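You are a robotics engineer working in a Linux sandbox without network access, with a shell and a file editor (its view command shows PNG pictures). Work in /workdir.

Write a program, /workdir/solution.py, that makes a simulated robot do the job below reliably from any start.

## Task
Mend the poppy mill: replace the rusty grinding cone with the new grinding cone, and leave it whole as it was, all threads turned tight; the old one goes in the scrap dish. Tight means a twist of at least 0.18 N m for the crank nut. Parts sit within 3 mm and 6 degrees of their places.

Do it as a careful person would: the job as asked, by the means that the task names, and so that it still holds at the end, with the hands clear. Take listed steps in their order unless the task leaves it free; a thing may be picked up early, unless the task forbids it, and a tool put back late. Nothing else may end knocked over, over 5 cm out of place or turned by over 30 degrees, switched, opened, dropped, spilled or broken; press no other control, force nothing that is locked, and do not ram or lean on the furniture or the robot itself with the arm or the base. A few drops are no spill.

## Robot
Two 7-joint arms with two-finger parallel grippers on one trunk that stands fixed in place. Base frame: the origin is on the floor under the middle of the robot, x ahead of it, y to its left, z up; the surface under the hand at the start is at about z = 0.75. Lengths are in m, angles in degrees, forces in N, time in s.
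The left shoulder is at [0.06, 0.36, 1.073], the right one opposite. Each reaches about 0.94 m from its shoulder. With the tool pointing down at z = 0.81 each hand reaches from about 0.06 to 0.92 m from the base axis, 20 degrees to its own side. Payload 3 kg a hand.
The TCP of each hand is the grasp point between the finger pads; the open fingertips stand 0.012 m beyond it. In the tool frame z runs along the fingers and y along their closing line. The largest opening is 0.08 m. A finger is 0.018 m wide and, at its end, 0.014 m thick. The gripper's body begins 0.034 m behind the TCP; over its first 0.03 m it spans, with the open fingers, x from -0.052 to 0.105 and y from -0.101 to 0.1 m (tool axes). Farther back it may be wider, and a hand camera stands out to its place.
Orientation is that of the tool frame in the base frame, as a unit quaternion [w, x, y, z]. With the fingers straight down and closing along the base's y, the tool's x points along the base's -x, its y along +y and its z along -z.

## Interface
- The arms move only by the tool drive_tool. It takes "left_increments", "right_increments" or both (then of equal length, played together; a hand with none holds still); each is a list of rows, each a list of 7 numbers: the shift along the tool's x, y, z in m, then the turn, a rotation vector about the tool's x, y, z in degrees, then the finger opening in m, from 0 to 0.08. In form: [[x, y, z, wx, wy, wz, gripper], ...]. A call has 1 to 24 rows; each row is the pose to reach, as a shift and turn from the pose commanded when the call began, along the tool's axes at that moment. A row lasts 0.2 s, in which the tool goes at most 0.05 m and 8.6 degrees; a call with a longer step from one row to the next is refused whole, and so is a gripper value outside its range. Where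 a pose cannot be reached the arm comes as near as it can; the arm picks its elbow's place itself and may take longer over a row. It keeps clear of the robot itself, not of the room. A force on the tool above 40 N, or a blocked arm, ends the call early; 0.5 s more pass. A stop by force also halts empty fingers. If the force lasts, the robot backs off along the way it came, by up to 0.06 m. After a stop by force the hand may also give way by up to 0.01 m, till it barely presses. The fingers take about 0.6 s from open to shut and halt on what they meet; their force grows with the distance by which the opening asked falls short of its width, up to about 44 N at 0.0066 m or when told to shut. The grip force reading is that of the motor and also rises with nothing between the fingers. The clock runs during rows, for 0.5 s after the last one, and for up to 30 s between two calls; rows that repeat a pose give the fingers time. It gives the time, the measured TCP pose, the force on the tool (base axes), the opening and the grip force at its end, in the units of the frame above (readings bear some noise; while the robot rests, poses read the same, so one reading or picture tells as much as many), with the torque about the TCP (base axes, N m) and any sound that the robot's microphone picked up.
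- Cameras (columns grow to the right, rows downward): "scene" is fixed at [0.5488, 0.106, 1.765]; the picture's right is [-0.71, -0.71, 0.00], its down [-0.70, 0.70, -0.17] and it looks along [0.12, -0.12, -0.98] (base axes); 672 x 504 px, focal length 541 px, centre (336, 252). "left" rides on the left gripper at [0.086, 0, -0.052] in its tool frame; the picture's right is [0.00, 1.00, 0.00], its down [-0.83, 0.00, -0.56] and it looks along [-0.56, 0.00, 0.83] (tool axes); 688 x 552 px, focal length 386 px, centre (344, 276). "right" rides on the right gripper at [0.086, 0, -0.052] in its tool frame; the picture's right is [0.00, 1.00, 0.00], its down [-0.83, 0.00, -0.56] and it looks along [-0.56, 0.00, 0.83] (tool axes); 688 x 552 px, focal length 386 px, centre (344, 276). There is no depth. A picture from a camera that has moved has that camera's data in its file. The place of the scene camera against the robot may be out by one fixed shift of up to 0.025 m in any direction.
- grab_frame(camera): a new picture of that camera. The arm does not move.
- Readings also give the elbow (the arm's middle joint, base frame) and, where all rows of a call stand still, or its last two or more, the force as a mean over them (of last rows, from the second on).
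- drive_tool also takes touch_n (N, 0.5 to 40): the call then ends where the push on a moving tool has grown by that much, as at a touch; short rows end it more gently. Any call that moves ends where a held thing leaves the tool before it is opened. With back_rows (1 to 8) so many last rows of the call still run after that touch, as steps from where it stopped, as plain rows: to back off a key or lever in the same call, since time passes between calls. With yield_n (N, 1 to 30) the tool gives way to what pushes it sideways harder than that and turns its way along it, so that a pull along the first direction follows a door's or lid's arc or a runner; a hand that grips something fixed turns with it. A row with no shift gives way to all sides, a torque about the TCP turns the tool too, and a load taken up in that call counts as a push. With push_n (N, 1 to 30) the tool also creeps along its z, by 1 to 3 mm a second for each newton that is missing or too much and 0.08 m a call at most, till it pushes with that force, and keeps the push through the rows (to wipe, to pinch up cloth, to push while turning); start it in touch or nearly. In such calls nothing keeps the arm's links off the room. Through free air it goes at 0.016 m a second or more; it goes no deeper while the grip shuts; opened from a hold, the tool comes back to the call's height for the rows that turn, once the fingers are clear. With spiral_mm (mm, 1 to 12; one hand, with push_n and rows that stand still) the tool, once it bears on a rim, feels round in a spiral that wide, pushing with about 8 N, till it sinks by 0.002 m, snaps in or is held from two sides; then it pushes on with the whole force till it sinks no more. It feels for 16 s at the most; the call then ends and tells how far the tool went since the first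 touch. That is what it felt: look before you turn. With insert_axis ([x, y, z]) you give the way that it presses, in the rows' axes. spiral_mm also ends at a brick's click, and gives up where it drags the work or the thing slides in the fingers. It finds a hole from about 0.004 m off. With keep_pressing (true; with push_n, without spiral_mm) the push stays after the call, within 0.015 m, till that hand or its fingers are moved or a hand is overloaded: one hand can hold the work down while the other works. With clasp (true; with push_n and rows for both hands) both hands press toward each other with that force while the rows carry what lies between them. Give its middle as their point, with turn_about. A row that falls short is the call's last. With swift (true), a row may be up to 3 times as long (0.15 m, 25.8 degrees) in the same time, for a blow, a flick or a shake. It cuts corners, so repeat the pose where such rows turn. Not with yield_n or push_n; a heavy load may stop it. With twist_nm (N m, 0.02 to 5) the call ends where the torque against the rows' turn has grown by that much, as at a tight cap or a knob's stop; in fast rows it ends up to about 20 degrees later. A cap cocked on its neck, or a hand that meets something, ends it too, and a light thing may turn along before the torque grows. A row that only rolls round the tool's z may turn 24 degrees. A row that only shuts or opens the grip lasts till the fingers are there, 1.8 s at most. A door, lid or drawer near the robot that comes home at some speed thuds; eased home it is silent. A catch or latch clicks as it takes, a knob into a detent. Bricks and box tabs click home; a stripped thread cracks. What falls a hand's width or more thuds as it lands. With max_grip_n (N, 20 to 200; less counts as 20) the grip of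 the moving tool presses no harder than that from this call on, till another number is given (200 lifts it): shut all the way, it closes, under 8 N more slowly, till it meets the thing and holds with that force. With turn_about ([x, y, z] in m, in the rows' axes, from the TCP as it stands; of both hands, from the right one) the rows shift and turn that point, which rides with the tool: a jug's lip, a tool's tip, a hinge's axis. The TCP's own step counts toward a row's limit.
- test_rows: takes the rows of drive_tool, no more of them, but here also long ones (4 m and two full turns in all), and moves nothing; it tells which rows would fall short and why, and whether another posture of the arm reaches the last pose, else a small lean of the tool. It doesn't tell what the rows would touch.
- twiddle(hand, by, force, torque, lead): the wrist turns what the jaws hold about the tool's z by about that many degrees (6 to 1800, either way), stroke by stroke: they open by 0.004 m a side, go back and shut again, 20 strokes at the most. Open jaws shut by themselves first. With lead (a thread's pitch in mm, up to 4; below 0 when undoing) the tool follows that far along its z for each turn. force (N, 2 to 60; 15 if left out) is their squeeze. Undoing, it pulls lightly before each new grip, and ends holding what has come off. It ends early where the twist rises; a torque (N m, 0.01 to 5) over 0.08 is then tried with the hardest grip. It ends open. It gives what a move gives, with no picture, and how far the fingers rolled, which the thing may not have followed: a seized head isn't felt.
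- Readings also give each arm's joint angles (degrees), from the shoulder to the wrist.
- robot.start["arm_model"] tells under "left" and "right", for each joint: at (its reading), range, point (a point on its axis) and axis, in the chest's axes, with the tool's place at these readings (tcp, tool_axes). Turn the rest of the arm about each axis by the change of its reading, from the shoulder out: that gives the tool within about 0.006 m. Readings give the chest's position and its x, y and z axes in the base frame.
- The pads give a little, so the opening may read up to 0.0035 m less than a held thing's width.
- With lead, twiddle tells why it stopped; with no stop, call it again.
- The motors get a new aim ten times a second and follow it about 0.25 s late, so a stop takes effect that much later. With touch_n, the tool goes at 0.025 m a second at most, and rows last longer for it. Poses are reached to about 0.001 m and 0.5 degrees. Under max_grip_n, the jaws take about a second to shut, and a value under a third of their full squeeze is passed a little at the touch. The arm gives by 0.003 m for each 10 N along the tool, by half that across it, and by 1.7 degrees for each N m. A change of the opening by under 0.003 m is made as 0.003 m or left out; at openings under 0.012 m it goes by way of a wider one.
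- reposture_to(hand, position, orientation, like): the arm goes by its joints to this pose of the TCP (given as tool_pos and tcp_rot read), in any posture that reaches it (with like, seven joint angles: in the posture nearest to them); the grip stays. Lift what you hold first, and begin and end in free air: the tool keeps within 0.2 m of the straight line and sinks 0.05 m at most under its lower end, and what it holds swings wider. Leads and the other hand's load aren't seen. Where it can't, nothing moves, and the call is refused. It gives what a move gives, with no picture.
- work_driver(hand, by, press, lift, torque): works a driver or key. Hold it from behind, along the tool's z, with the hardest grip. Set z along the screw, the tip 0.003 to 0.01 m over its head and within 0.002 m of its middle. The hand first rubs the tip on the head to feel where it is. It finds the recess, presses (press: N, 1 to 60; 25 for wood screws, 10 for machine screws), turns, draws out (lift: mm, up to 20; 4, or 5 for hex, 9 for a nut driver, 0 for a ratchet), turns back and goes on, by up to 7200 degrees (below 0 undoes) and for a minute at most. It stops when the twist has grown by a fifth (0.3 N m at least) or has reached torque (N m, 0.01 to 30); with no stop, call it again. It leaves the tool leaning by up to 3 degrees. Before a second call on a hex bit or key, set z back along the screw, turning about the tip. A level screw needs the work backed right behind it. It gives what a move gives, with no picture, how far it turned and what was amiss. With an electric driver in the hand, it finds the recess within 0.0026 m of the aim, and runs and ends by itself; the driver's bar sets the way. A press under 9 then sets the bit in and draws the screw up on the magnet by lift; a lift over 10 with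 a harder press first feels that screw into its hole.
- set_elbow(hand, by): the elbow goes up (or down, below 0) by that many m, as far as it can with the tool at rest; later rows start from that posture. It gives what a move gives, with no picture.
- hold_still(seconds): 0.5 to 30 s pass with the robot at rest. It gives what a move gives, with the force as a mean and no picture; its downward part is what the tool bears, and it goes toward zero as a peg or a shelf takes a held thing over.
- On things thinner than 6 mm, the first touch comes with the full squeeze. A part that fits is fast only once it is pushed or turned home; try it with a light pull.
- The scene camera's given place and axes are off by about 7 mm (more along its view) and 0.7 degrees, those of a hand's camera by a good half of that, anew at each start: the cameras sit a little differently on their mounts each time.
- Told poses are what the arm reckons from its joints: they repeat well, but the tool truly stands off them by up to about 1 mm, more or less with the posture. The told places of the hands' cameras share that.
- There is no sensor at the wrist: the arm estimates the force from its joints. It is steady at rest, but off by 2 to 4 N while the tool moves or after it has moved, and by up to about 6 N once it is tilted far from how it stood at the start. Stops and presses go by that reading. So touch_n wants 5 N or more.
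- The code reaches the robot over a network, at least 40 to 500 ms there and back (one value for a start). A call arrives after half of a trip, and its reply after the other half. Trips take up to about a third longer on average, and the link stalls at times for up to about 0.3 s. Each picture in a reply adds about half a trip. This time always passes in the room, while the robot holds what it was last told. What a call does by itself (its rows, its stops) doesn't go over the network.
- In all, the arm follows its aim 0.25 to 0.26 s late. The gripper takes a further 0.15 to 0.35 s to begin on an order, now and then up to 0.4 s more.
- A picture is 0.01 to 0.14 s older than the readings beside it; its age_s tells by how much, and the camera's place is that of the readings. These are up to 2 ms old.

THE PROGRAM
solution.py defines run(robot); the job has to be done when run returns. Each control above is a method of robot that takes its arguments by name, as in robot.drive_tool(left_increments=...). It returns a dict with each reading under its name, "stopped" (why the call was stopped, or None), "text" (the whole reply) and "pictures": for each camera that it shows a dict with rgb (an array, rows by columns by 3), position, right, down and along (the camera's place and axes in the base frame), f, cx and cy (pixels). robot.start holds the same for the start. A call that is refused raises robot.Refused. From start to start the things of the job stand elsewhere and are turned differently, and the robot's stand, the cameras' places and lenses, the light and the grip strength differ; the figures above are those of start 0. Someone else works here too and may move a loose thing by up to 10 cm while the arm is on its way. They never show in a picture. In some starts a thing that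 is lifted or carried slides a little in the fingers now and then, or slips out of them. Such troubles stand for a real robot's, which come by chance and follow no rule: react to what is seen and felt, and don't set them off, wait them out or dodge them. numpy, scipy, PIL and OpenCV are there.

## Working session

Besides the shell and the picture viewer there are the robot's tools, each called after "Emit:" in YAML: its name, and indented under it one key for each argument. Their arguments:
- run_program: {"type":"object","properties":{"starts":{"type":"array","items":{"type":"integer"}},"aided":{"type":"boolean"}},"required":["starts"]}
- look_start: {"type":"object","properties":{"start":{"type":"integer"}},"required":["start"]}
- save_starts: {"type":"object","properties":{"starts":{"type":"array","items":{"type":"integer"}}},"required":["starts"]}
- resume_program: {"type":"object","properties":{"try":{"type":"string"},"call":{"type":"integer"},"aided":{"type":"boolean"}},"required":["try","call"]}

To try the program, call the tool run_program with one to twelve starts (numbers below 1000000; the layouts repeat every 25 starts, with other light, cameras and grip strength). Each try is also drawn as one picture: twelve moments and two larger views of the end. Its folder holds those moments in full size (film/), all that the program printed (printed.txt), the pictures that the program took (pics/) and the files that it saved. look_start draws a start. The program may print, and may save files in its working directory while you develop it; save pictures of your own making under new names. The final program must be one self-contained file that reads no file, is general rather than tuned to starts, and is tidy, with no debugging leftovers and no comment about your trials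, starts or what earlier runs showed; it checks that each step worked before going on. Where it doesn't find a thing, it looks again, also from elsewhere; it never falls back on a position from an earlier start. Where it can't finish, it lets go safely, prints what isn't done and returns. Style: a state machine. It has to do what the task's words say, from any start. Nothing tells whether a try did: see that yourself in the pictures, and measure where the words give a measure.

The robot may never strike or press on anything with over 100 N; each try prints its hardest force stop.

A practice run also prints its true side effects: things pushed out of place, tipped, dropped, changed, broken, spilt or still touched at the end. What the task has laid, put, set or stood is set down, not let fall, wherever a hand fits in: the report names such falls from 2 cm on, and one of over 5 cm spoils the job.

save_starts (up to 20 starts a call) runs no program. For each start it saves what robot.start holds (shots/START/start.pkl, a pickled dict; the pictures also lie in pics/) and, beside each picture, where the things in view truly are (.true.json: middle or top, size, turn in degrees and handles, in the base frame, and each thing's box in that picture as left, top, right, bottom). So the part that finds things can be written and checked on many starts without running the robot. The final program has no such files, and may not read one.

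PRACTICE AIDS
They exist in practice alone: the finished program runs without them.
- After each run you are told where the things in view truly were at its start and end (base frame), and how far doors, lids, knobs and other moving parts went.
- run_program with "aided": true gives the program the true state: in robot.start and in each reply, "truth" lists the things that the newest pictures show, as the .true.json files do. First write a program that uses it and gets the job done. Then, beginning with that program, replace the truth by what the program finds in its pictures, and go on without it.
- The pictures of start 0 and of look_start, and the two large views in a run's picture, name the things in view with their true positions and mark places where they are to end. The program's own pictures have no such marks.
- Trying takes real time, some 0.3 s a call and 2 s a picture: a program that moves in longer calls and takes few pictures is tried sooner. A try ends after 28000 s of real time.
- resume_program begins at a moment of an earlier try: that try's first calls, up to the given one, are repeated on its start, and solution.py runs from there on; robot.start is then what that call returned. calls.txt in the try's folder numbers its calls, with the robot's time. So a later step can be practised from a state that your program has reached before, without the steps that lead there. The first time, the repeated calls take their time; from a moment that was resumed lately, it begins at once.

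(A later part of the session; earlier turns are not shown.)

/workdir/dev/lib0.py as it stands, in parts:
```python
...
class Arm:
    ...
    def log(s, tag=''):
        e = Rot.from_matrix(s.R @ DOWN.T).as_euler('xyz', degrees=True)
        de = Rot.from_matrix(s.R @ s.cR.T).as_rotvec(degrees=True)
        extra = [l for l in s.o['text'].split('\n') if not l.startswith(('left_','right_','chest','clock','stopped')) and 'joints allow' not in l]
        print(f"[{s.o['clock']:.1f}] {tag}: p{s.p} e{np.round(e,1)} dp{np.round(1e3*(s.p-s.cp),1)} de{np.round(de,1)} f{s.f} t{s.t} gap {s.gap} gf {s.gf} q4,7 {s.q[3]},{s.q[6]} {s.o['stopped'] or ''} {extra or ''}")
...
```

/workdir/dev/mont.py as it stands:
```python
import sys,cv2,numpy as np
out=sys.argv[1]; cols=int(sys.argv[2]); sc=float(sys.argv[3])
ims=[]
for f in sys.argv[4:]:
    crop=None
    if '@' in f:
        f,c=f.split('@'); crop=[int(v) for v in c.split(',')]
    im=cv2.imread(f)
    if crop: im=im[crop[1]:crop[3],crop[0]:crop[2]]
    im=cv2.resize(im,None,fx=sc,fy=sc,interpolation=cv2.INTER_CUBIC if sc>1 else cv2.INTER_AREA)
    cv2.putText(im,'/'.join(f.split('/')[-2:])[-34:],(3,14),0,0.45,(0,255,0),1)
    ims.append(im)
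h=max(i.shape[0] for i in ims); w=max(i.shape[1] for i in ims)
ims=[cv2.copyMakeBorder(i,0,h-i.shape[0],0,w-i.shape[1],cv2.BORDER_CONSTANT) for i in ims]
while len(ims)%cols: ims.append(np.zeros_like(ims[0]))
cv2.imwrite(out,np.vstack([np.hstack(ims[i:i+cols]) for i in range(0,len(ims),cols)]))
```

View /workdir/dev/m1.png

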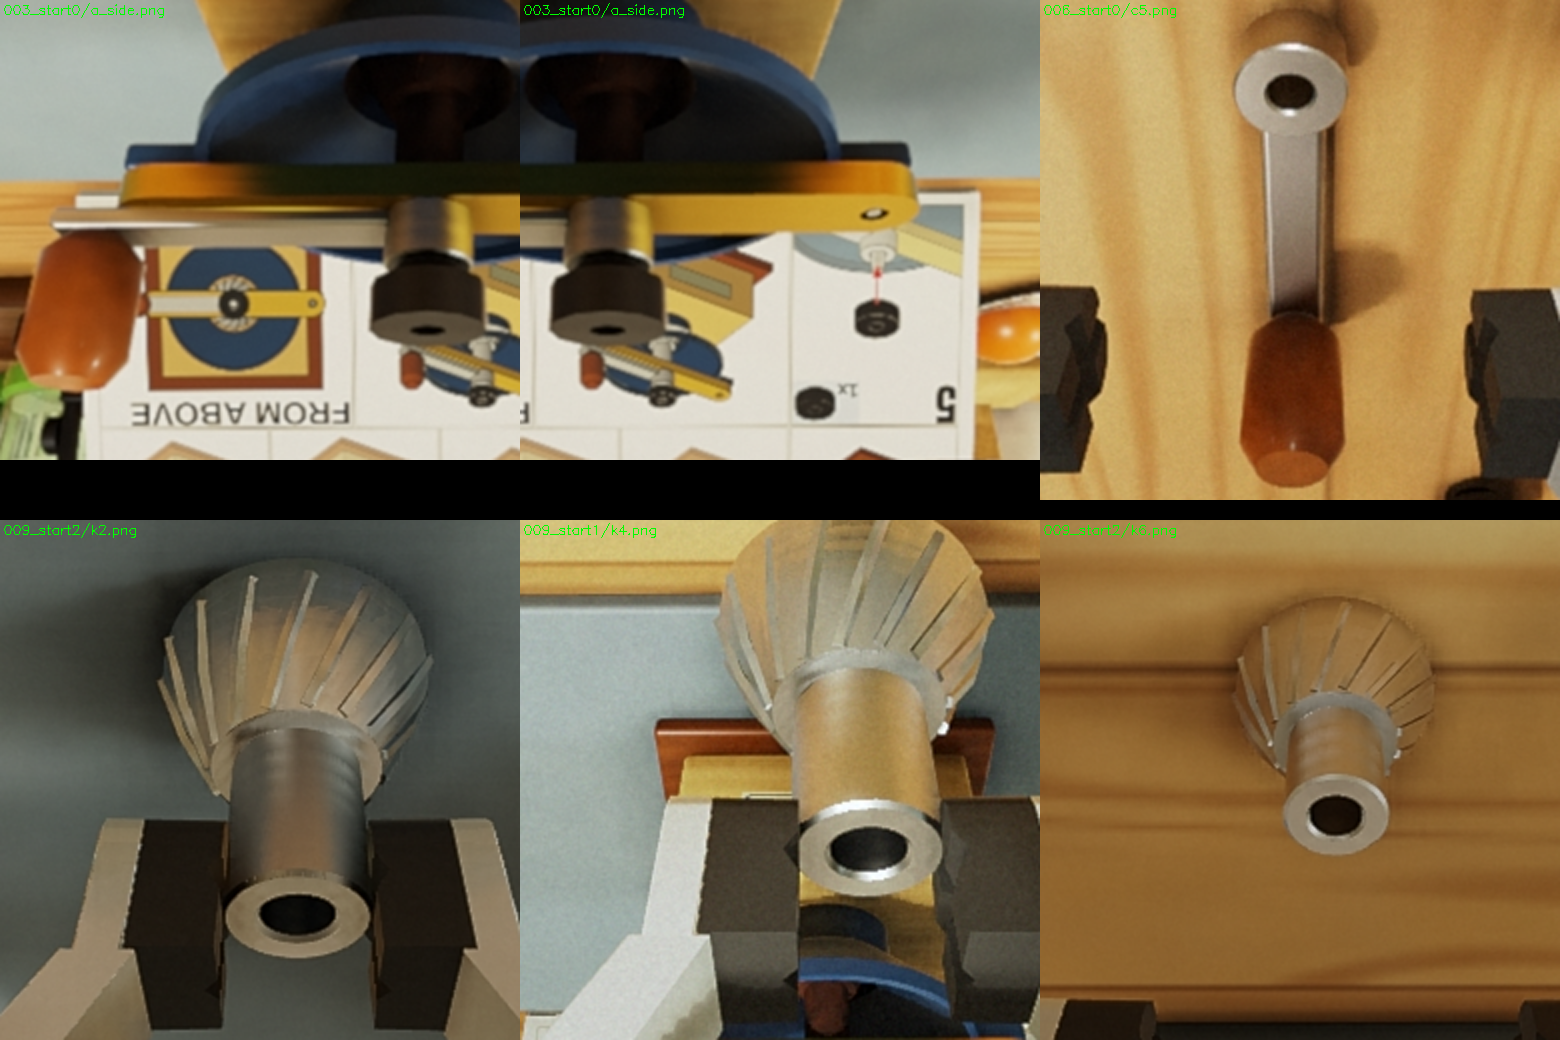

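View /workdir/dev/m2.png

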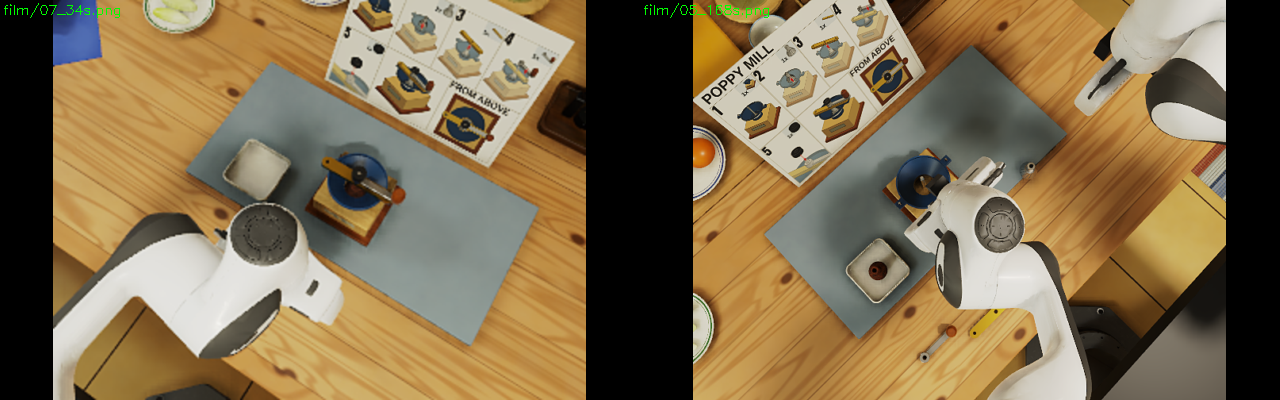

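```bash
mkdir -p /workdir/dev/src; cd /workdir/dev; cat > src/10_geom.py <<'E'
import cv2
import numpy as np
from scipy.spatial.transform import Rotation

MM = 0.001
UP = np.array([0.0, 0.0, 1.0])


# ---------------------------------------------------------------- geometry

def vec(*values):
    return np.array(values, float)


def unit(v):
    return v / max(np.linalg.norm(v), 1e-12)


def wrap(degrees, period=360.0):
    return (degrees + period / 2) % period - period / 2


def turn(rotvec):
    """Rotation matrix of a rotation vector in degrees."""
    return cv2.Rodrigues(np.radians(np.asarray(rotvec, float)))[0]


def turn_of(matrix):
    return Rotation.from_matrix(matrix).as_rotvec(degrees=True)


def about_z(degrees):
    return turn([0, 0, degrees])


def swing(a, b):
    """The shortest rotation that takes the unit vector a to b."""
    axis = np.cross(a, b)
    angle = np.degrees(np.arctan2(np.linalg.norm(axis), a @ b))
    if np.linalg.norm(axis) < 1e-9:
        axis = np.cross(a, [0.36, 0.8, 0.48])
    return turn(unit(axis) * angle)


class Pose:
    def __init__(self, p=(0, 0, 0), R=None):
        self.p = np.array(p, float)
        self.R = np.eye(3) if R is None else np.array(R, float)

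    def __matmul__(self, other):
        return Pose(self.p + self.R @ other.p, self.R @ other.R)

    def __call__(self, points):
        return np.asarray(points, float) @ self.R.T + self.p

    def inverse(self):
        return Pose(-self.R.T @ self.p, self.R.T)

    def shifted(self, by):
        return Pose(self.p + by, self.R)

    def raised(self, by):
        return self.shifted(UP * by)

    def nudged(self, step):
        """Shifted (m) and turned (degrees) along and about its own axes."""
        return self @ Pose(step[:3], turn(step[3:6]))

    @property
    def yaw(self):
        return float(np.degrees(np.arctan2(self.R[1, 0], self.R[0, 0])))

    @property
    def tilt(self):
        return float(np.degrees(np.arccos(np.clip(abs(self.R[2, 2]), 0, 1))))

E
cat > src/20_shape.py <<'E'

# ---------------------------------------------------------------- shapes

class Shape:
    """A rigid thing as the cameras see it: its edges, and convex solids that hide edges."""

    def __init__(self):
        self.points = np.zeros((0, 3))
        self.tangents = np.zeros((0, 3))
        self.weights = np.zeros(0)
        self.rounds = []
        self.solids = []

    def edges(self, points, tangents, weight):
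        self.points = np.vstack([self.points, points])
        self.tangents = np.vstack([self.tangents, np.broadcast_to(tangents, np.shape(points))])
        self.weights = np.append(self.weights, np.full(len(points), float(weight)))
        return self

    def circle(self, r, z, n, at=(0, 0), arc=(0, 360), weight=1):
        a = np.radians(arc[0] + (np.arange(n) + 0.5) * (arc[1] - arc[0]) / n)
        points = np.c_[at[0] + r * np.cos(a), at[1] + r * np.sin(a), np.full(n, z)] * MM
        return self.edges(points, np.c_[-np.sin(a), np.cos(a), np.zeros(n)], weight)

    def line(self, a, b, n, weight=1):
        a, b = vec(*a) * MM, vec(*b) * MM
        return self.edges(a + np.outer((np.arange(n) + 0.5) / n, b - a), unit(b - a), weight)

    def rectangle(self, half_x, half_y, z, n, corner=4, weight=1):
        for s in (-1, 1):
            self.line((corner - half_x, s * half_y, z), (half_x - corner, s * half_y, z), n, weight)
            self.line((s * half_x, corner - half_y, z), (s * half_x, half_y - corner, z), n, weight)
        return self

    def round(self, r0, z0, r1, z1, n=0, at=(0, 0), weight=1):
        """A solid of revolution, with n points on each side of its outline."""
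        r0, z0, r1, z1, at = r0 * MM, z0 * MM, r1 * MM, z1 * MM, vec(*at) * MM
        slope = (r1 - r0) / (z1 - z0)
        a = np.radians(np.arange(0, 360, 22.5))
        sides = np.c_[np.cos(a), np.sin(a), np.full(len(a), -slope)]
        reach = 0.98 * r0 - slope * z0 + sides[:, :2] @ at
        self.solids.append((np.vstack([sides, UP, -UP]), np.r_[reach, z1, -z0]))
        if n:
            self.rounds.append((r0, z0, r1, z1, n, at, weight))
        return self

    def box(self, low, high):
        self.solids.append((np.vstack([np.eye(3), -np.eye(3)]), np.r_[vec(*high), -vec(*low)] * MM))
        return self

    def hides(self, points, eye):
        hidden = np.zeros(len(points), bool)
        for normals, offsets in self.solids:
            room = offsets - 0.3 * MM - points @ normals.T
            rate = (eye - points) @ normals.T
            t = room / np.where(np.abs(rate) < 1e-12, 1e-12, rate)
            enter = np.where(rate < 0, t, 0).max(axis=1)
            leave = np.where(rate >= 0, t, 1).min(axis=1)
            hidden |= np.maximum(enter, 0) < np.minimum(leave, 1)
        return hidden

    def outline(self, eye):
        """Edge points, tangents, weights and visibility for an eye in the shape's own frame."""
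        points, tangents, weights = [self.points], [self.tangents], [self.weights]
        for r0, z0, r1, z1, n, at, weight in self.rounds:
            slope = (r1 - r0) / (z1 - z0)
            away = eye[:2] - at
            cosine = (r0 + slope * (eye[2] - z0)) / max(np.linalg.norm(away), 1e-9)
            for s in (-1, 1):
                a = np.arctan2(away[1], away[0]) + s * np.arccos(np.clip(cosine, -1, 1))
                out = vec(np.cos(a), np.sin(a))
                low, high = np.r_[at + r0 * out, z0], np.r_[at + r1 * out, z1]
                points.append(low + np.outer((np.arange(n) + 0.5) / n, high - low))
                tangents.append(np.tile(unit(high - low), (n, 1)))
                weights.append(np.full(n, weight if abs(cosine) < 0.9 else 0.0))
        points, weights = np.vstack(points), np.concatenate(weights)
        return points, np.vstack(tangents), weights, (weights > 0) & ~self.hides(points, eye)

E
cat > ov.py <<'E'
import pickle,sys,numpy as np,cv2
def load(f):
    return pickle.load(open(f if f.endswith('.pkl') else f+'.pkl','rb'))
def bp(d,u,v,z):
    r=np.array(d['along'])+np.array(d['right'])*(u-d['cx'])/d['f']+np.array(d['down'])*(v-d['cy'])/d['f']
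    c=np.array(d['position']); return c+r*(z-c[2])/r[2]
if __name__=='__main__':
    np.set_printoptions(precision=1,suppress=True)
    m=np.array([.765,.02,.762])
    d=load('../runs/006_start0/e1'); k=1/0.75
    for n,(u,v,z) in dict(rimL=(638,1056,.867),rimR=(897,1056,.867),rimN=(767,951,.867),rimF=(767,1150,.867),baseL=(645,872,.772),baseR=(896,872,.772),boxL=(638,912,.822),boxR=(897,912,.822),lugL=(600,1060,.867),lugR=(935,1060,.867),lugL2=(603,1088,.867),pinL=(617,1083,.875),pinR=(918,1083,.875)).items():
        print(n,1e3*(bp(d,(u-516)*k,(v-828)*k,z)-m))
    d=load('../runs/004_start0/n0'); T=np.array([[-1,0,0],[0,1,0],[0,0,-1.]])
    for n,(u,v) in dict(a=(191,393),b=(245,393),c=(190,448),d=(203,486),e=(243,486),A=(414,393),B=(475,393),C=(477,448),D=(463,488),E=(420,488)).items():
        r=np.array(d['along'])+np.array(d['right'])*(u-d['cx'])/d['f']+np.array(d['down'])*(v-d['cy'])/d['f']
        r=d['R'].T@r; c=d['R'].T@(np.array(d['position'])-d['p'])
        print(n,1e3*(c+r*(0.009-c[0])/r[0]),d['gap'])
E
python3 ov.py; cd ..; python3 dev/mont.py dev/m1.png 2 3 runs/009_start2/m1.png@130,370,380,510 runs/009_start2/m1.png@340,370,590,510 runs/009_start9/m0.png@130,370,380,510 runs/009_start9/m0.png@340,370,590,510
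```

```text
rimL [-11.  -56.4 105. ]
rimR [-10.9  52.2 105. ]
rimN [-55.4  -1.9 105. ]
rimF [ 54.3  -3.2 105. ]
baseL [-70.2 -73.4  10. ]
baseR [-70.4  70.9  10. ]
boxL [-58.6 -61.2  60. ]
boxR [-58.8  56.6  60. ]
lugL [ -8.9 -73.  105. ]
lugR [ -8.8  68.8 105. ]
lugL2 [  7.5 -77.1 105. ]
pinL [ -3.2 -64.  113. ]
pinR [ -3.1  59.9 113. ]
a [  9.  -37.9  10.4] 0.0448
b [  9.  -24.6  10.4] 0.0448
c [  9.  -33.3  -4.2] 0.0448
d [  9.  -28.1 -12.3] 0.0448
e [  9.  -20.2 -12.3] 0.0448
A [ 9.  17.1 10.4] 0.0448
B [ 9.  32.1 10.4] 0.0448
C [ 9.  28.5 -4.2] 0.0448
D [  9.   23.3 -12.7] 0.0448
E [  9.   14.8 -12.7] 0.0448
```

View /workdir/dev/m1.png

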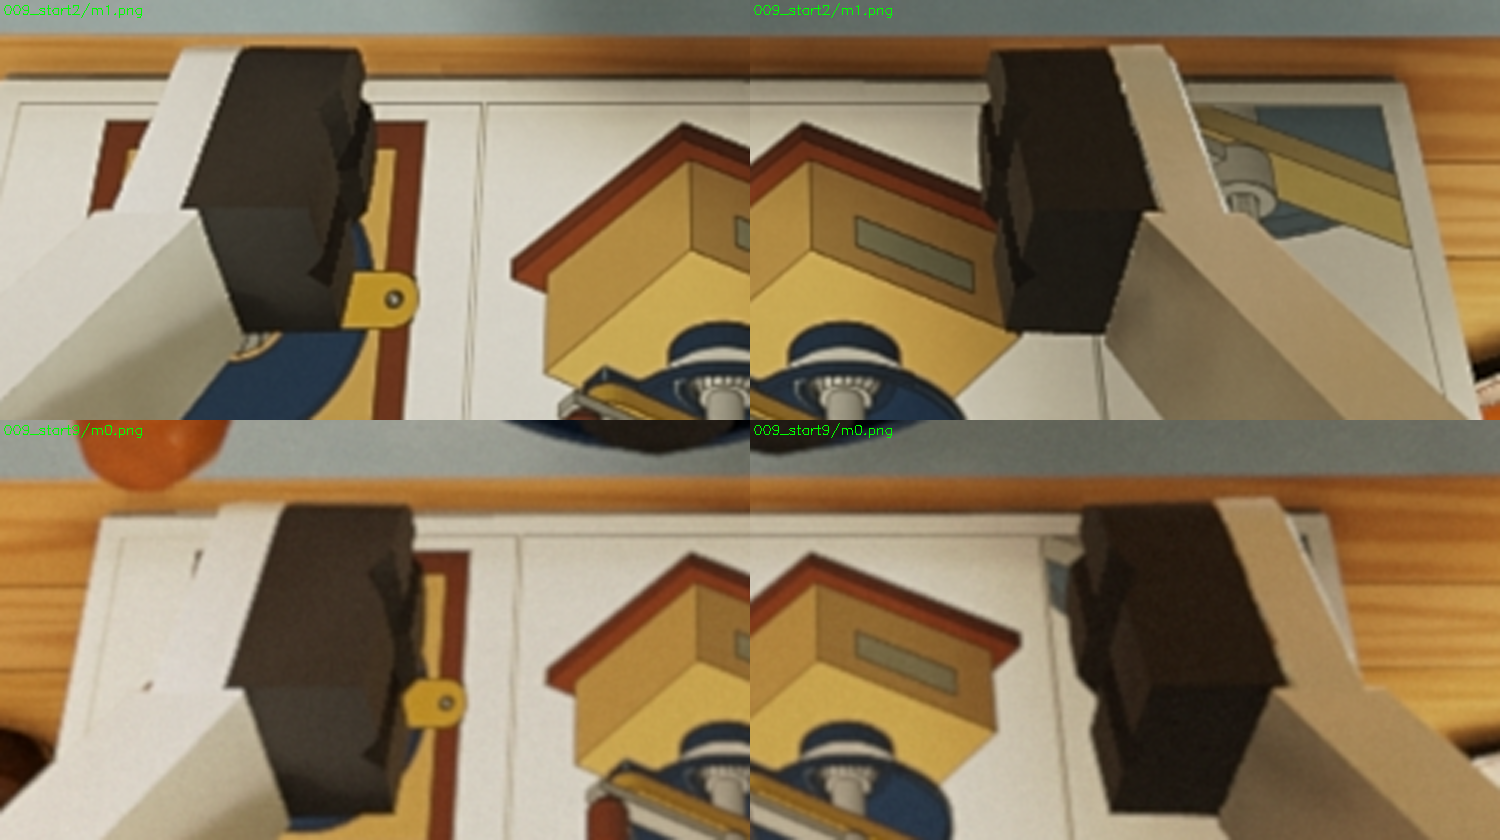

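```bash
cd /workdir/dev; cat > src/30_view.py <<'E'

# ---------------------------------------------------------------- pictures

def sample(image, uv):
    """Bilinear look-up at pixel places of shape (rows, columns, 2)."""
    return cv2.remap(image, uv.astype(np.float32), None, cv2.INTER_LINEAR, borderMode=cv2.BORDER_REPLICATE)


class View:
    """One picture with its camera, and the things known to block its sight."""

    def __init__(self, picture, tool=None, gap=0.0):
        self.rgb = np.asarray(picture["rgb"], np.float32)
        self.smooth = cv2.GaussianBlur(self.rgb, (0, 0), 0.7)
        u, _, v = np.linalg.svd(np.c_[picture["right"], picture["down"], picture["along"]])
        self.told = self.camera = Pose(picture["position"], u @ v)
        self.f = float(picture["f"])
        self.centre = vec(picture["cx"] - 0.5, picture["cy"] - 0.5)
        self.size = vec(self.rgb.shape[1], self.rgb.shape[0])
        self.tool, self.gap = tool, gap
        self.blockers = [] if tool is None else [(finger_shape(gap), tool)]
        self.fields = {}

    def project(self, points, camera=None):
        camera = camera or self.camera
        q = (points - camera.p) @ camera.R
        return self.centre + self.f * q[..., :2] / np.maximum(q[..., 2:], 1e-3)

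    def ground(self, uv, z):
        """Where the rays of these pixels meet the level plane at height z."""
        xy = (np.asarray(uv, float) - self.centre) / self.f
        rays = np.concatenate([xy, np.ones(xy.shape[:-1] + (1,))], axis=-1) @ self.camera.R.T
        return self.camera.p + rays * (z - self.camera.p[2]) / rays[..., 2:]

    def inside(self, uv, margin=3):
        return ((uv >= margin) & (uv < self.size - 1 - margin)).all(axis=-1)

    def sees(self, points, others=()):
        seen = self.inside(self.project(points))
        for shape, pose in self.blockers + list(others):
            back = pose.inverse()
            seen &= ~shape.hides(back(points), back(self.camera.p))
        return seen

    def normals(self, points, tangents):
        along = self.project(points + 0.1 * MM * tangents) - self.project(points)
        along /= np.maximum(np.linalg.norm(along, axis=1, keepdims=True), 1e-9)
        return np.c_[-along[:, 1], along[:, 0]]

    def field(self, blur):
        """Edge direction at each pixel as (cos, sin) of twice its angle, fading where the edge is faint."""
        if blur not in self.fields:
            image = np.log(cv2.GaussianBlur(self.rgb, (0, 0), 1.0) + 40)
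            gx, gy = (cv2.Sobel(image, -1, *d, scale=0.125) for d in ((1, 0), (0, 1)))
            xx, yy, xy = (gx * gx).mean(axis=2), (gy * gy).mean(axis=2), (gx * gy).mean(axis=2)
            field = np.dstack([xx - yy, 2 * xy]) / (xx + yy + 0.012 ** 2)[..., None]
            self.fields[blur] = cv2.GaussianBlur(field, (0, 0), blur) if blur else field
        return self.fields[blur]

    def agreement(self, uv, normals, blur=0):
        """From -1 to 1 for each place: how well the picture shows an edge with that normal there."""
        field = sample(self.field(blur), uv)
        return (field[..., 0] * (normals[:, 0] ** 2 - normals[:, 1] ** 2)
                + field[..., 1] * 2 * normals[:, 0] * normals[:, 1])

    def edge_offsets(self, uv, normals, reach):
        """Distance along each normal to the likeliest edge within reach, and how clear that edge is."""
        steps = np.arange(-reach - 1, reach + 1.01, 0.5)
        line = uv[:, None] + steps[None, :, None] * normals[:, None]
        side = np.c_[-normals[:, 1], normals[:, 0]][:, None]
        profile = sum(sample(self.smooth, line + k * side) for k in (-1.2, 0, 1.2)) / 3
        slope = np.linalg.norm(profile[:, 2:] - profile[:, :-2], axis=2)
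        contrast = slope / (profile[:, 1:-1].mean(axis=2) + 40)
        middle = slope[:, 1:-1]
        peak = (middle >= slope[:, :-2]) & (middle > slope[:, 2:])
        clear = contrast[:, 1:-1] / (contrast[:, 1:-1] + 0.06)
        merit = peak * clear * np.exp(-0.5 * (steps[2:-2] / (0.8 * reach)) ** 2)
        rows, best = np.arange(len(uv)), merit.argmax(axis=1)
        a, b, c = (slope[rows, best + k] for k in range(3))
        fraction = np.clip(0.5 * (a - c) / np.minimum(a - 2 * b + c, -1e-6), -0.5, 0.5)
        return steps[2:-2][best] + 0.5 * fraction, (peak * clear)[rows, best] ** 2

    def colour(self, points):
        uv = self.project(points)
        return np.median(sample(self.smooth, uv[None])[0], axis=0)


def visible_edges(view, shape, pose, others=()):
    """The edges of a shape that the view can show: own-frame points, pixels, pixel normals, weights."""
    points, tangents, weights, seen = shape.outline(pose.inverse()(view.camera.p))
    seen &= view.sees(pose(points), others)
    points, tangents = points[seen], tangents[seen]
    return points, view.project(pose(points)), view.normals(pose(points), tangents @ pose.R.T), weights[seen]

E
cat > cal.py <<'E'
import pickle,glob,sys,numpy as np,cv2,json
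for f in ['10_geom','20_shape','30_view']: exec(open(f'/workdir/dev/src/{f}.py').read())
np.set_printoptions(precision=2,suppress=True,linewidth=200)
D=dict(ro=54.7,ri=51.,zr=105.,zl=101.,bx=75.,by=73.,bz=10.,kx=60.,ky=60.,kz=60.,
       bw=11.,bl=67.,bt=114.,bh=4.2,pin=62.,
       nr=13.8,nh=4.,nt=144.,nb=132.,
       fx=9.,ft=12.,fb=-5.,fd1=9.2,fd1b=9.2,fd2=8.2,fd2b=8.2,ff=-5.,
       cr=9.,ch=4.3,ct=44.,cs=12.,cz=22.,cb=21.,cbz=1.,
       hr=11.,hh=4.7,ht=14.,aw=6.,az=9.,kr=11.5,kp=84.,kt=42.,ktr=7.5,k0=16.,k1=36.)
def finger_shape(gap,D=D):
    s=Shape()
    for k in (-1,1):
        y=lambda d:k*(gap/2/MM+d)
        s.line((D['fx'],y(1.5),D['ft']),(D['fx'],y(8.5),D['ft']),8)
        s.line((D['fx'],y(D['fd1']),-3.5),(D['fx'],y(D['fd1b']),10.5),10)
        s.line((7.5,y(D['fd2']),D['fb']),(-7.5,y(D['fd2b']),D['fb']),10)
        s.line((-9,y(1.5),D['ff']),(-9,y(7),D['ff']),8)
        lo,hi=sorted((y(-0.5),y(14)));s.box((-9,lo,-4.5),(8.9,hi,11.8))
        lo,hi=sorted((y(9.5),y(30)));s.box((-9,lo,-34),(8.9,hi,-4))
    return s
def mill(D):
    s=Shape()
    s.circle(D['ro'],D['zr'],60).circle(D['ri'],D['zr'],60).circle(D['ro'],D['zl'],60)
    s.rectangle(D['bx'],D['by'],D['bz'],14,8).rectangle(D['kx'],D['ky'],D['kz'],14,8)
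    s.round(D['ro'],D['zl'],D['ro'],D['zr']).round(22,72,52,101).box((-59,-59,10),(59,59,59.5)).box((-8,-75,97),(8,75,105))
    for k in(-1,1): s.line((k*D['bw'],-66,D['bt']),(k*D['bw'],66,D['bt']),24)
    s.circle(D['bw'],D['bt'],10,(0,D['bl']),(0,180)).circle(D['bh'],D['bt'],12,(0,D['pin']))
    s.box((-11,-70,105),(11,70,113.8)).round(11,105,11,113.8,at=(0,67)).round(11,105,11,113.8,at=(0,-67))
    s.round(11,114,11,128).box((-7,-90,118),(7,0,124)).round(12,124,12,156,at=(0,-84))
    s.circle(D['nr'],D['nt'],36).circle(D['nh'],D['nt'],16).round(D['nr'],D['nb'],D['nr'],D['nt'])
    return s
def cone(D):
    s=Shape()
    s.circle(D['cr'],D['ct'],32).circle(D['ch'],D['ct'],20).round(D['cr'],D['cz'],D['cr'],D['ct'],10)
    s.circle(D['cs'],D['cz'],24).circle(D['cb'],D['cbz'],40).round(D['cb'],D['cbz'],D['cs'],D['cz'])
    return s
def nut(D):
    return Shape().circle(D['nr'],D['nt']-128,36).circle(D['nh'],D['nt']-128,16).round(D['nr'],D['nb']-128,D['nr'],D['nt']-128,5).circle(D['nr'],D['nb']-128,36)
def bridge(D):
    s=Shape(); z=D['bt']-105
    for k in(-1,1):
        s.line((-66,k*D['bw'],z),(66,k*D['bw'],z),24).circle(D['bw'],z,10,(k*D['bl'],0),(-90,90) if k>0 else (90,270)).circle(D['bh'],z,12,(k*D['pin'],0))
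    return s.circle(D['bh'],z,12)
def crank(D):
    s=Shape().circle(D['hr'],D['ht'],32).circle(D['hh'],D['ht'],16).round(D['hr'],0,D['hr'],D['ht'],5).circle(D['hr'],0,24)
    for k in(-1,1): s.line((12,k*D['aw'],D['az']),(72,k*D['aw'],D['az']),16)
    s.round(D['kr'],D['k0'],D['kr'],D['k1'],8,(D['kp'],0)).circle(D['ktr'],D['kt'],16,(D['kp'],0)).round(D['kr'],D['k1'],D['ktr'],D['kt'],3,(D['kp'],0))
    return s
def load(f):
    d=pickle.load(open(f,'rb')); tool=Pose(d['p'],d['R'])
    v=View(d,tool,d['gap']); v.truth={t['name']:t for t in d['truth']}; v.name=f
    v.side='right' if 0 else None
    return v
def draw(v,items,sc=2,crop=None):
    im=cv2.resize(np.clip(v.rgb,0,255).astype(np.uint8)[:,:,::-1].copy(),None,fx=sc,fy=sc,interpolation=cv2.INTER_CUBIC)
    for uv in items:
        for p in uv: cv2.circle(im,(int(round((p[0]+.5)*sc-.5)),int(round((p[1]+.5)*sc-.5))),1,(0,255,0),-1)
    if crop: im=im[crop[1]*sc:crop[3]*sc,crop[0]*sc:crop[2]*sc]
    return im
if __name__=='__main__':
    ms=[]
    for s in range(25):
        st=pickle.load(open(f'../shots/{s}/start.pkl','rb'))
        for h in('left','right'):
            q=st[h+'_tcp_rot']; tool=Pose(st[h+'_tool_pos'],Rotation.from_quat([*q[1:],q[0]]).as_matrix())
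            m=tool.inverse()@View(st['pictures'][h]).told; ms.append(np.r_[m.p*1e3,m.R[:,2]*100,m.R[:,0]*100,st['pictures'][h]['f']])
    print(np.mean(ms,0),np.std(ms,0))
    v=load('../runs/009_start2/m1.pkl'); v.blockers=[]
    a=draw(v,[visible_edges(v,mill(D),Pose([.765,.02,.762]))[1],visible_edges(v,finger_shape(v.gap),v.tool)[1]])
    cv2.imwrite('m1.png',a)
E
python3 cal.py
```

```text
[ 86.45   0.   -51.72 -56.24  -0.03  82.68  -0.02 100.     0.02 386.4 ] [0.69 0.36 0.55 0.09 0.12 0.06 0.1  0.   0.11 0.  ]
```

View /workdir/dev/m1.png

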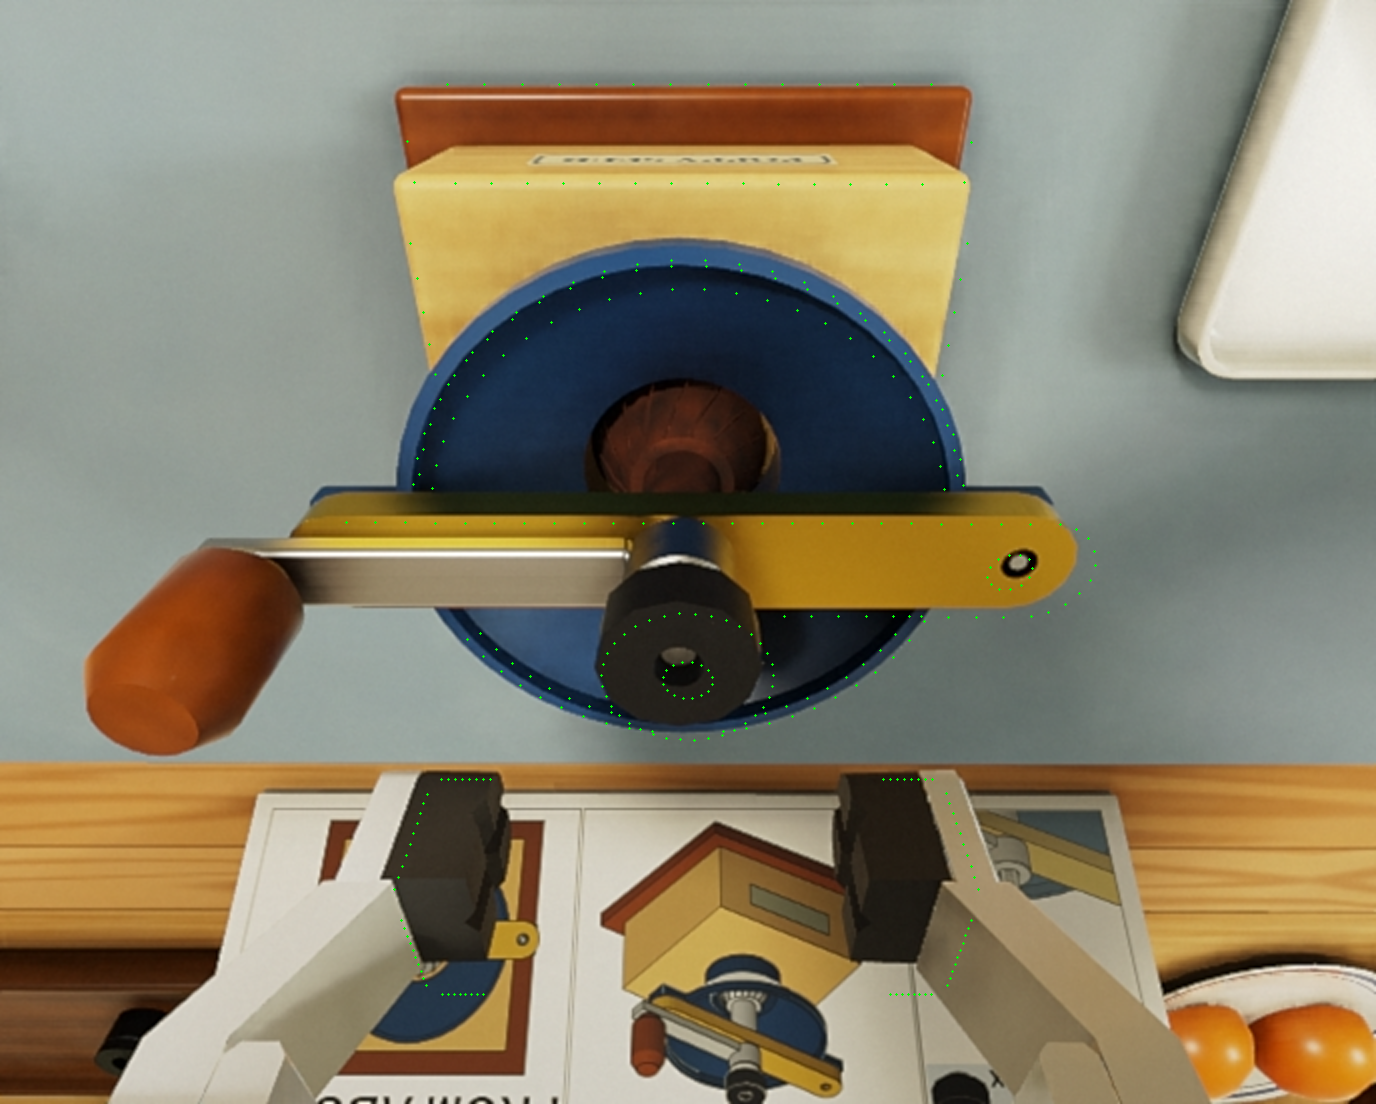

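```bash
cd /workdir/dev; cat > t1.py <<'E'
from cal import *
for r in ['009_start7','009_start3']:
  for n in 'm0 m1 m2 m3 m4 k0 k2 k4 k6'.split():
    v=load(f'../runs/{r}/{n}.pkl'); m=v.tool.inverse()@v.told; print(r,n,m.p*1e3,m.R[:,2]*100,m.R[:,0]*100)
E
python3 t1.py
```

```text
009_start7 m0 [ 86.6    0.1  -52.07] [-56.28  -0.26  82.66] [ -0.02 100.     0.31]
009_start7 m1 [ 86.6    0.13 -52.1 ] [-56.44  -0.12  82.55] [  0.15 100.     0.25]
009_start7 m2 [ 86.14   0.45 -50.58] [-56.24   0.01  82.69] [  0.08 100.     0.04]
009_start7 m3 [ 86.48  -0.11 -52.26] [-56.28   0.28  82.66] [  0.01 100.    -0.33]
009_start7 m4 [ 85.98  -0.53 -52.31] [-55.9    0.3   82.92] [  0.19 100.    -0.23]
009_start7 k0 [ 86.49  -0.41 -52.67] [-56.22  -0.31  82.7 ] [ -0.09 100.     0.32]
009_start7 k2 [ 86.5   -0.1  -52.13] [-56.41  -0.19  82.57] [ -0.04 100.     0.2 ]
009_start7 k4 [ 86.5   -0.   -52.33] [-56.41  -0.22  82.57] [ -0.07 100.     0.21]
009_start7 k6 [ 86.6   -0.03 -52.03] [-56.44  -0.28  82.55] [ -0.19 100.     0.21]
009_start3 m0 [ 87.6   -1.2  -50.85] [-56.27   0.32  82.66] [  0.14 100.    -0.29]
009_start3 m1 [ 86.6   -0.7  -49.65] [-56.21   0.03  82.71] [  0.12 100.     0.05]
009_start3 m2 [ 87.05   0.55 -51.64] [-56.34  -0.2   82.62] [ -0.56 100.    -0.14]
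009_start3 m3 [ 86.14  -0.64 -51.51] [-56.34   0.2   82.62] [  0.48 100.     0.09]
009_start3 m4 [ 85.49   0.4  -51.38] [-56.34  -0.05  82.62] [  0.02 100.     0.07]
009_start3 k0 [ 87.45  -0.19 -52.07] [-56.1    0.22  82.78] [ -0.13 100.    -0.35]
009_start3 k2 [ 86.7   -0.4  -51.73] [-56.25  -0.    82.68] [  0.07 100.     0.05]
009_start3 k4 [ 86.1   -1.97 -51.7 ] [-56.08   0.03  82.79] [ -0.07 100.    -0.08]
009_start3 k6 [ 86.5   -0.85 -51.7 ] [-56.08   0.14  82.79] [  0.14 100.    -0.08]
```

```bash
cd /workdir/dev; cat > t1.py <<'E'
from cal import *
for s in [0,1,2,3,4,5,7]:
    st=pickle.load(open(f'../shots/{s}/start.pkl','rb'))
    for h in('left','right'):
        q=st[h+'_tcp_rot']; tool=Pose(st[h+'_tool_pos'],Rotation.from_quat([*q[1:],q[0]]).as_matrix())
        m=tool.inverse()@View(st['pictures'][h]).told; print(s,h,m.p*1e3,m.R[:,2]*100,m.R[:,0]*100, st['pictures'][h]['age_s'])
for n in 'k0 k2 k3 k5 k6 k8 k9 k12'.split():
    v=load(f'../runs/007_start0/{n}.pkl'); m=v.tool.inverse()@v.told; print(n,m.p*1e3,m.R[:,2]*100,m.R[:,0]*100)
E
python3 t1.py
```

```text
0 left [ 86.2   0.3 -52.2] [-56.14   0.05  82.76] [  0.02 100.    -0.04] 0.043
0 right [ 85.7    0.03 -51.8 ] [-56.14   0.08  82.76] [  0.13 100.    -0.  ] 0.039
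1 left [ 86.5   0.3 -52. ] [-56.31   0.07  82.64] [ -0.09 100.    -0.15] 0.105
1 right [ 85.8   0.6 -51.6] [-56.31   0.07  82.64] [ -0.08 100.    -0.13] 0.097
2 left [ 86.5   -0.03 -52.17] [-56.14  -0.1   82.75] [ -0.02 100.     0.11] 0.033
2 right [ 86.5    0.7  -52.17] [-56.11  -0.06  82.78] [  0.09 100.     0.13] 0.045
3 left [ 86.1  -0.3 -51.8] [-56.14   0.08  82.76] [  0.02 100.    -0.08] 0.127
3 right [ 86.7   -0.7  -52.03] [-56.22   0.09  82.7 ] [  0.07 100.    -0.05] 0.114
4 left [ 86.5  -0.2 -52. ] [-56.1   -0.08  82.78] [ -0.07 100.     0.06] 0.042
4 right [ 87.    0.4 -51.8] [-56.13  -0.13  82.76] [ -0.11 100.     0.09] 0.015
5 left [ 86.4   0.1 -52.1] [-56.35  -0.09  82.61] [ -0.15 100.     0.01] 0.027
5 right [ 86.8  -0.4 -51.7] [-56.34  -0.04  82.62] [ -0.1  100.    -0.02] 0.028
7 left [ 86.4    0.   -52.17] [-56.29  -0.21  82.65] [ -0.04 100.     0.22] 0.029
7 right [ 86.6    0.77 -51.53] [-56.43  -0.29  82.56] [ -0.11 100.     0.28] 0.03
k0 [ 86.4    0.55 -52.17] [-56.2    0.08  82.72] [  0.17 100.     0.02]
k2 [ 85.9    0.24 -51.87] [-56.24   0.22  82.68] [  0.11 100.    -0.19]
k3 [ 86.09   0.24 -52.14] [-56.03  -0.    82.83] [  0.08 100.     0.06]
k5 [ 86.83   0.26 -52.43] [-56.28  -0.06  82.66] [  0.03 100.     0.09]
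k6 [ 86.93   0.66 -52.33] [-56.27  -0.05  82.66] [  0.01 100.     0.06]
k8 [ 86.6    0.04 -51.81] [-56.24  -0.09  82.69] [  0.08 100.     0.16]
k9 [ 86.9    0.14 -52.21] [-56.24  -0.09  82.68] [  0.06 100.     0.15]
k12 [ 86.07   0.12 -52.22] [-56.25   0.18  82.68] [  0.16 100.    -0.1 ]
```

```bash
cd /workdir; ls; ls dev dev/src runs; wc -l dev/*.py dev/src/*.py
```

```text
dev
pics
runs
shots
solution.py
start0
dev:
a.py
c.png
cal.py
e1.py
e2.py
e3.py
e4.py
e5.py
e6.py
e7.py
lib0.py
m1.png
m2.png
mont.py
ov.py
src
t1.py

dev/src:
10_geom.py
20_shape.py
30_view.py

runs:
003_start0
004_start0
005_start0
006_start0
007_start0
008_start0
009_start1
009_start10
009_start19
009_start2
009_start20
009_start3
009_start4
009_start5
009_start6
009_start7
009_start8
009_start9
   15 dev/a.py
   70 dev/cal.py
   18 dev/e1.py
   17 dev/e2.py
   23 dev/e3.py
   22 dev/e4.py
   26 dev/e5.py
   22 dev/e6.py
   35 dev/e7.py
   64 dev/lib0.py
   16 dev/mont.py
   17 dev/ov.py
    8 dev/t1.py
   76 dev/src/10_geom.py
   78 dev/src/20_shape.py
   94 dev/src/30_view.py
  601 total
```

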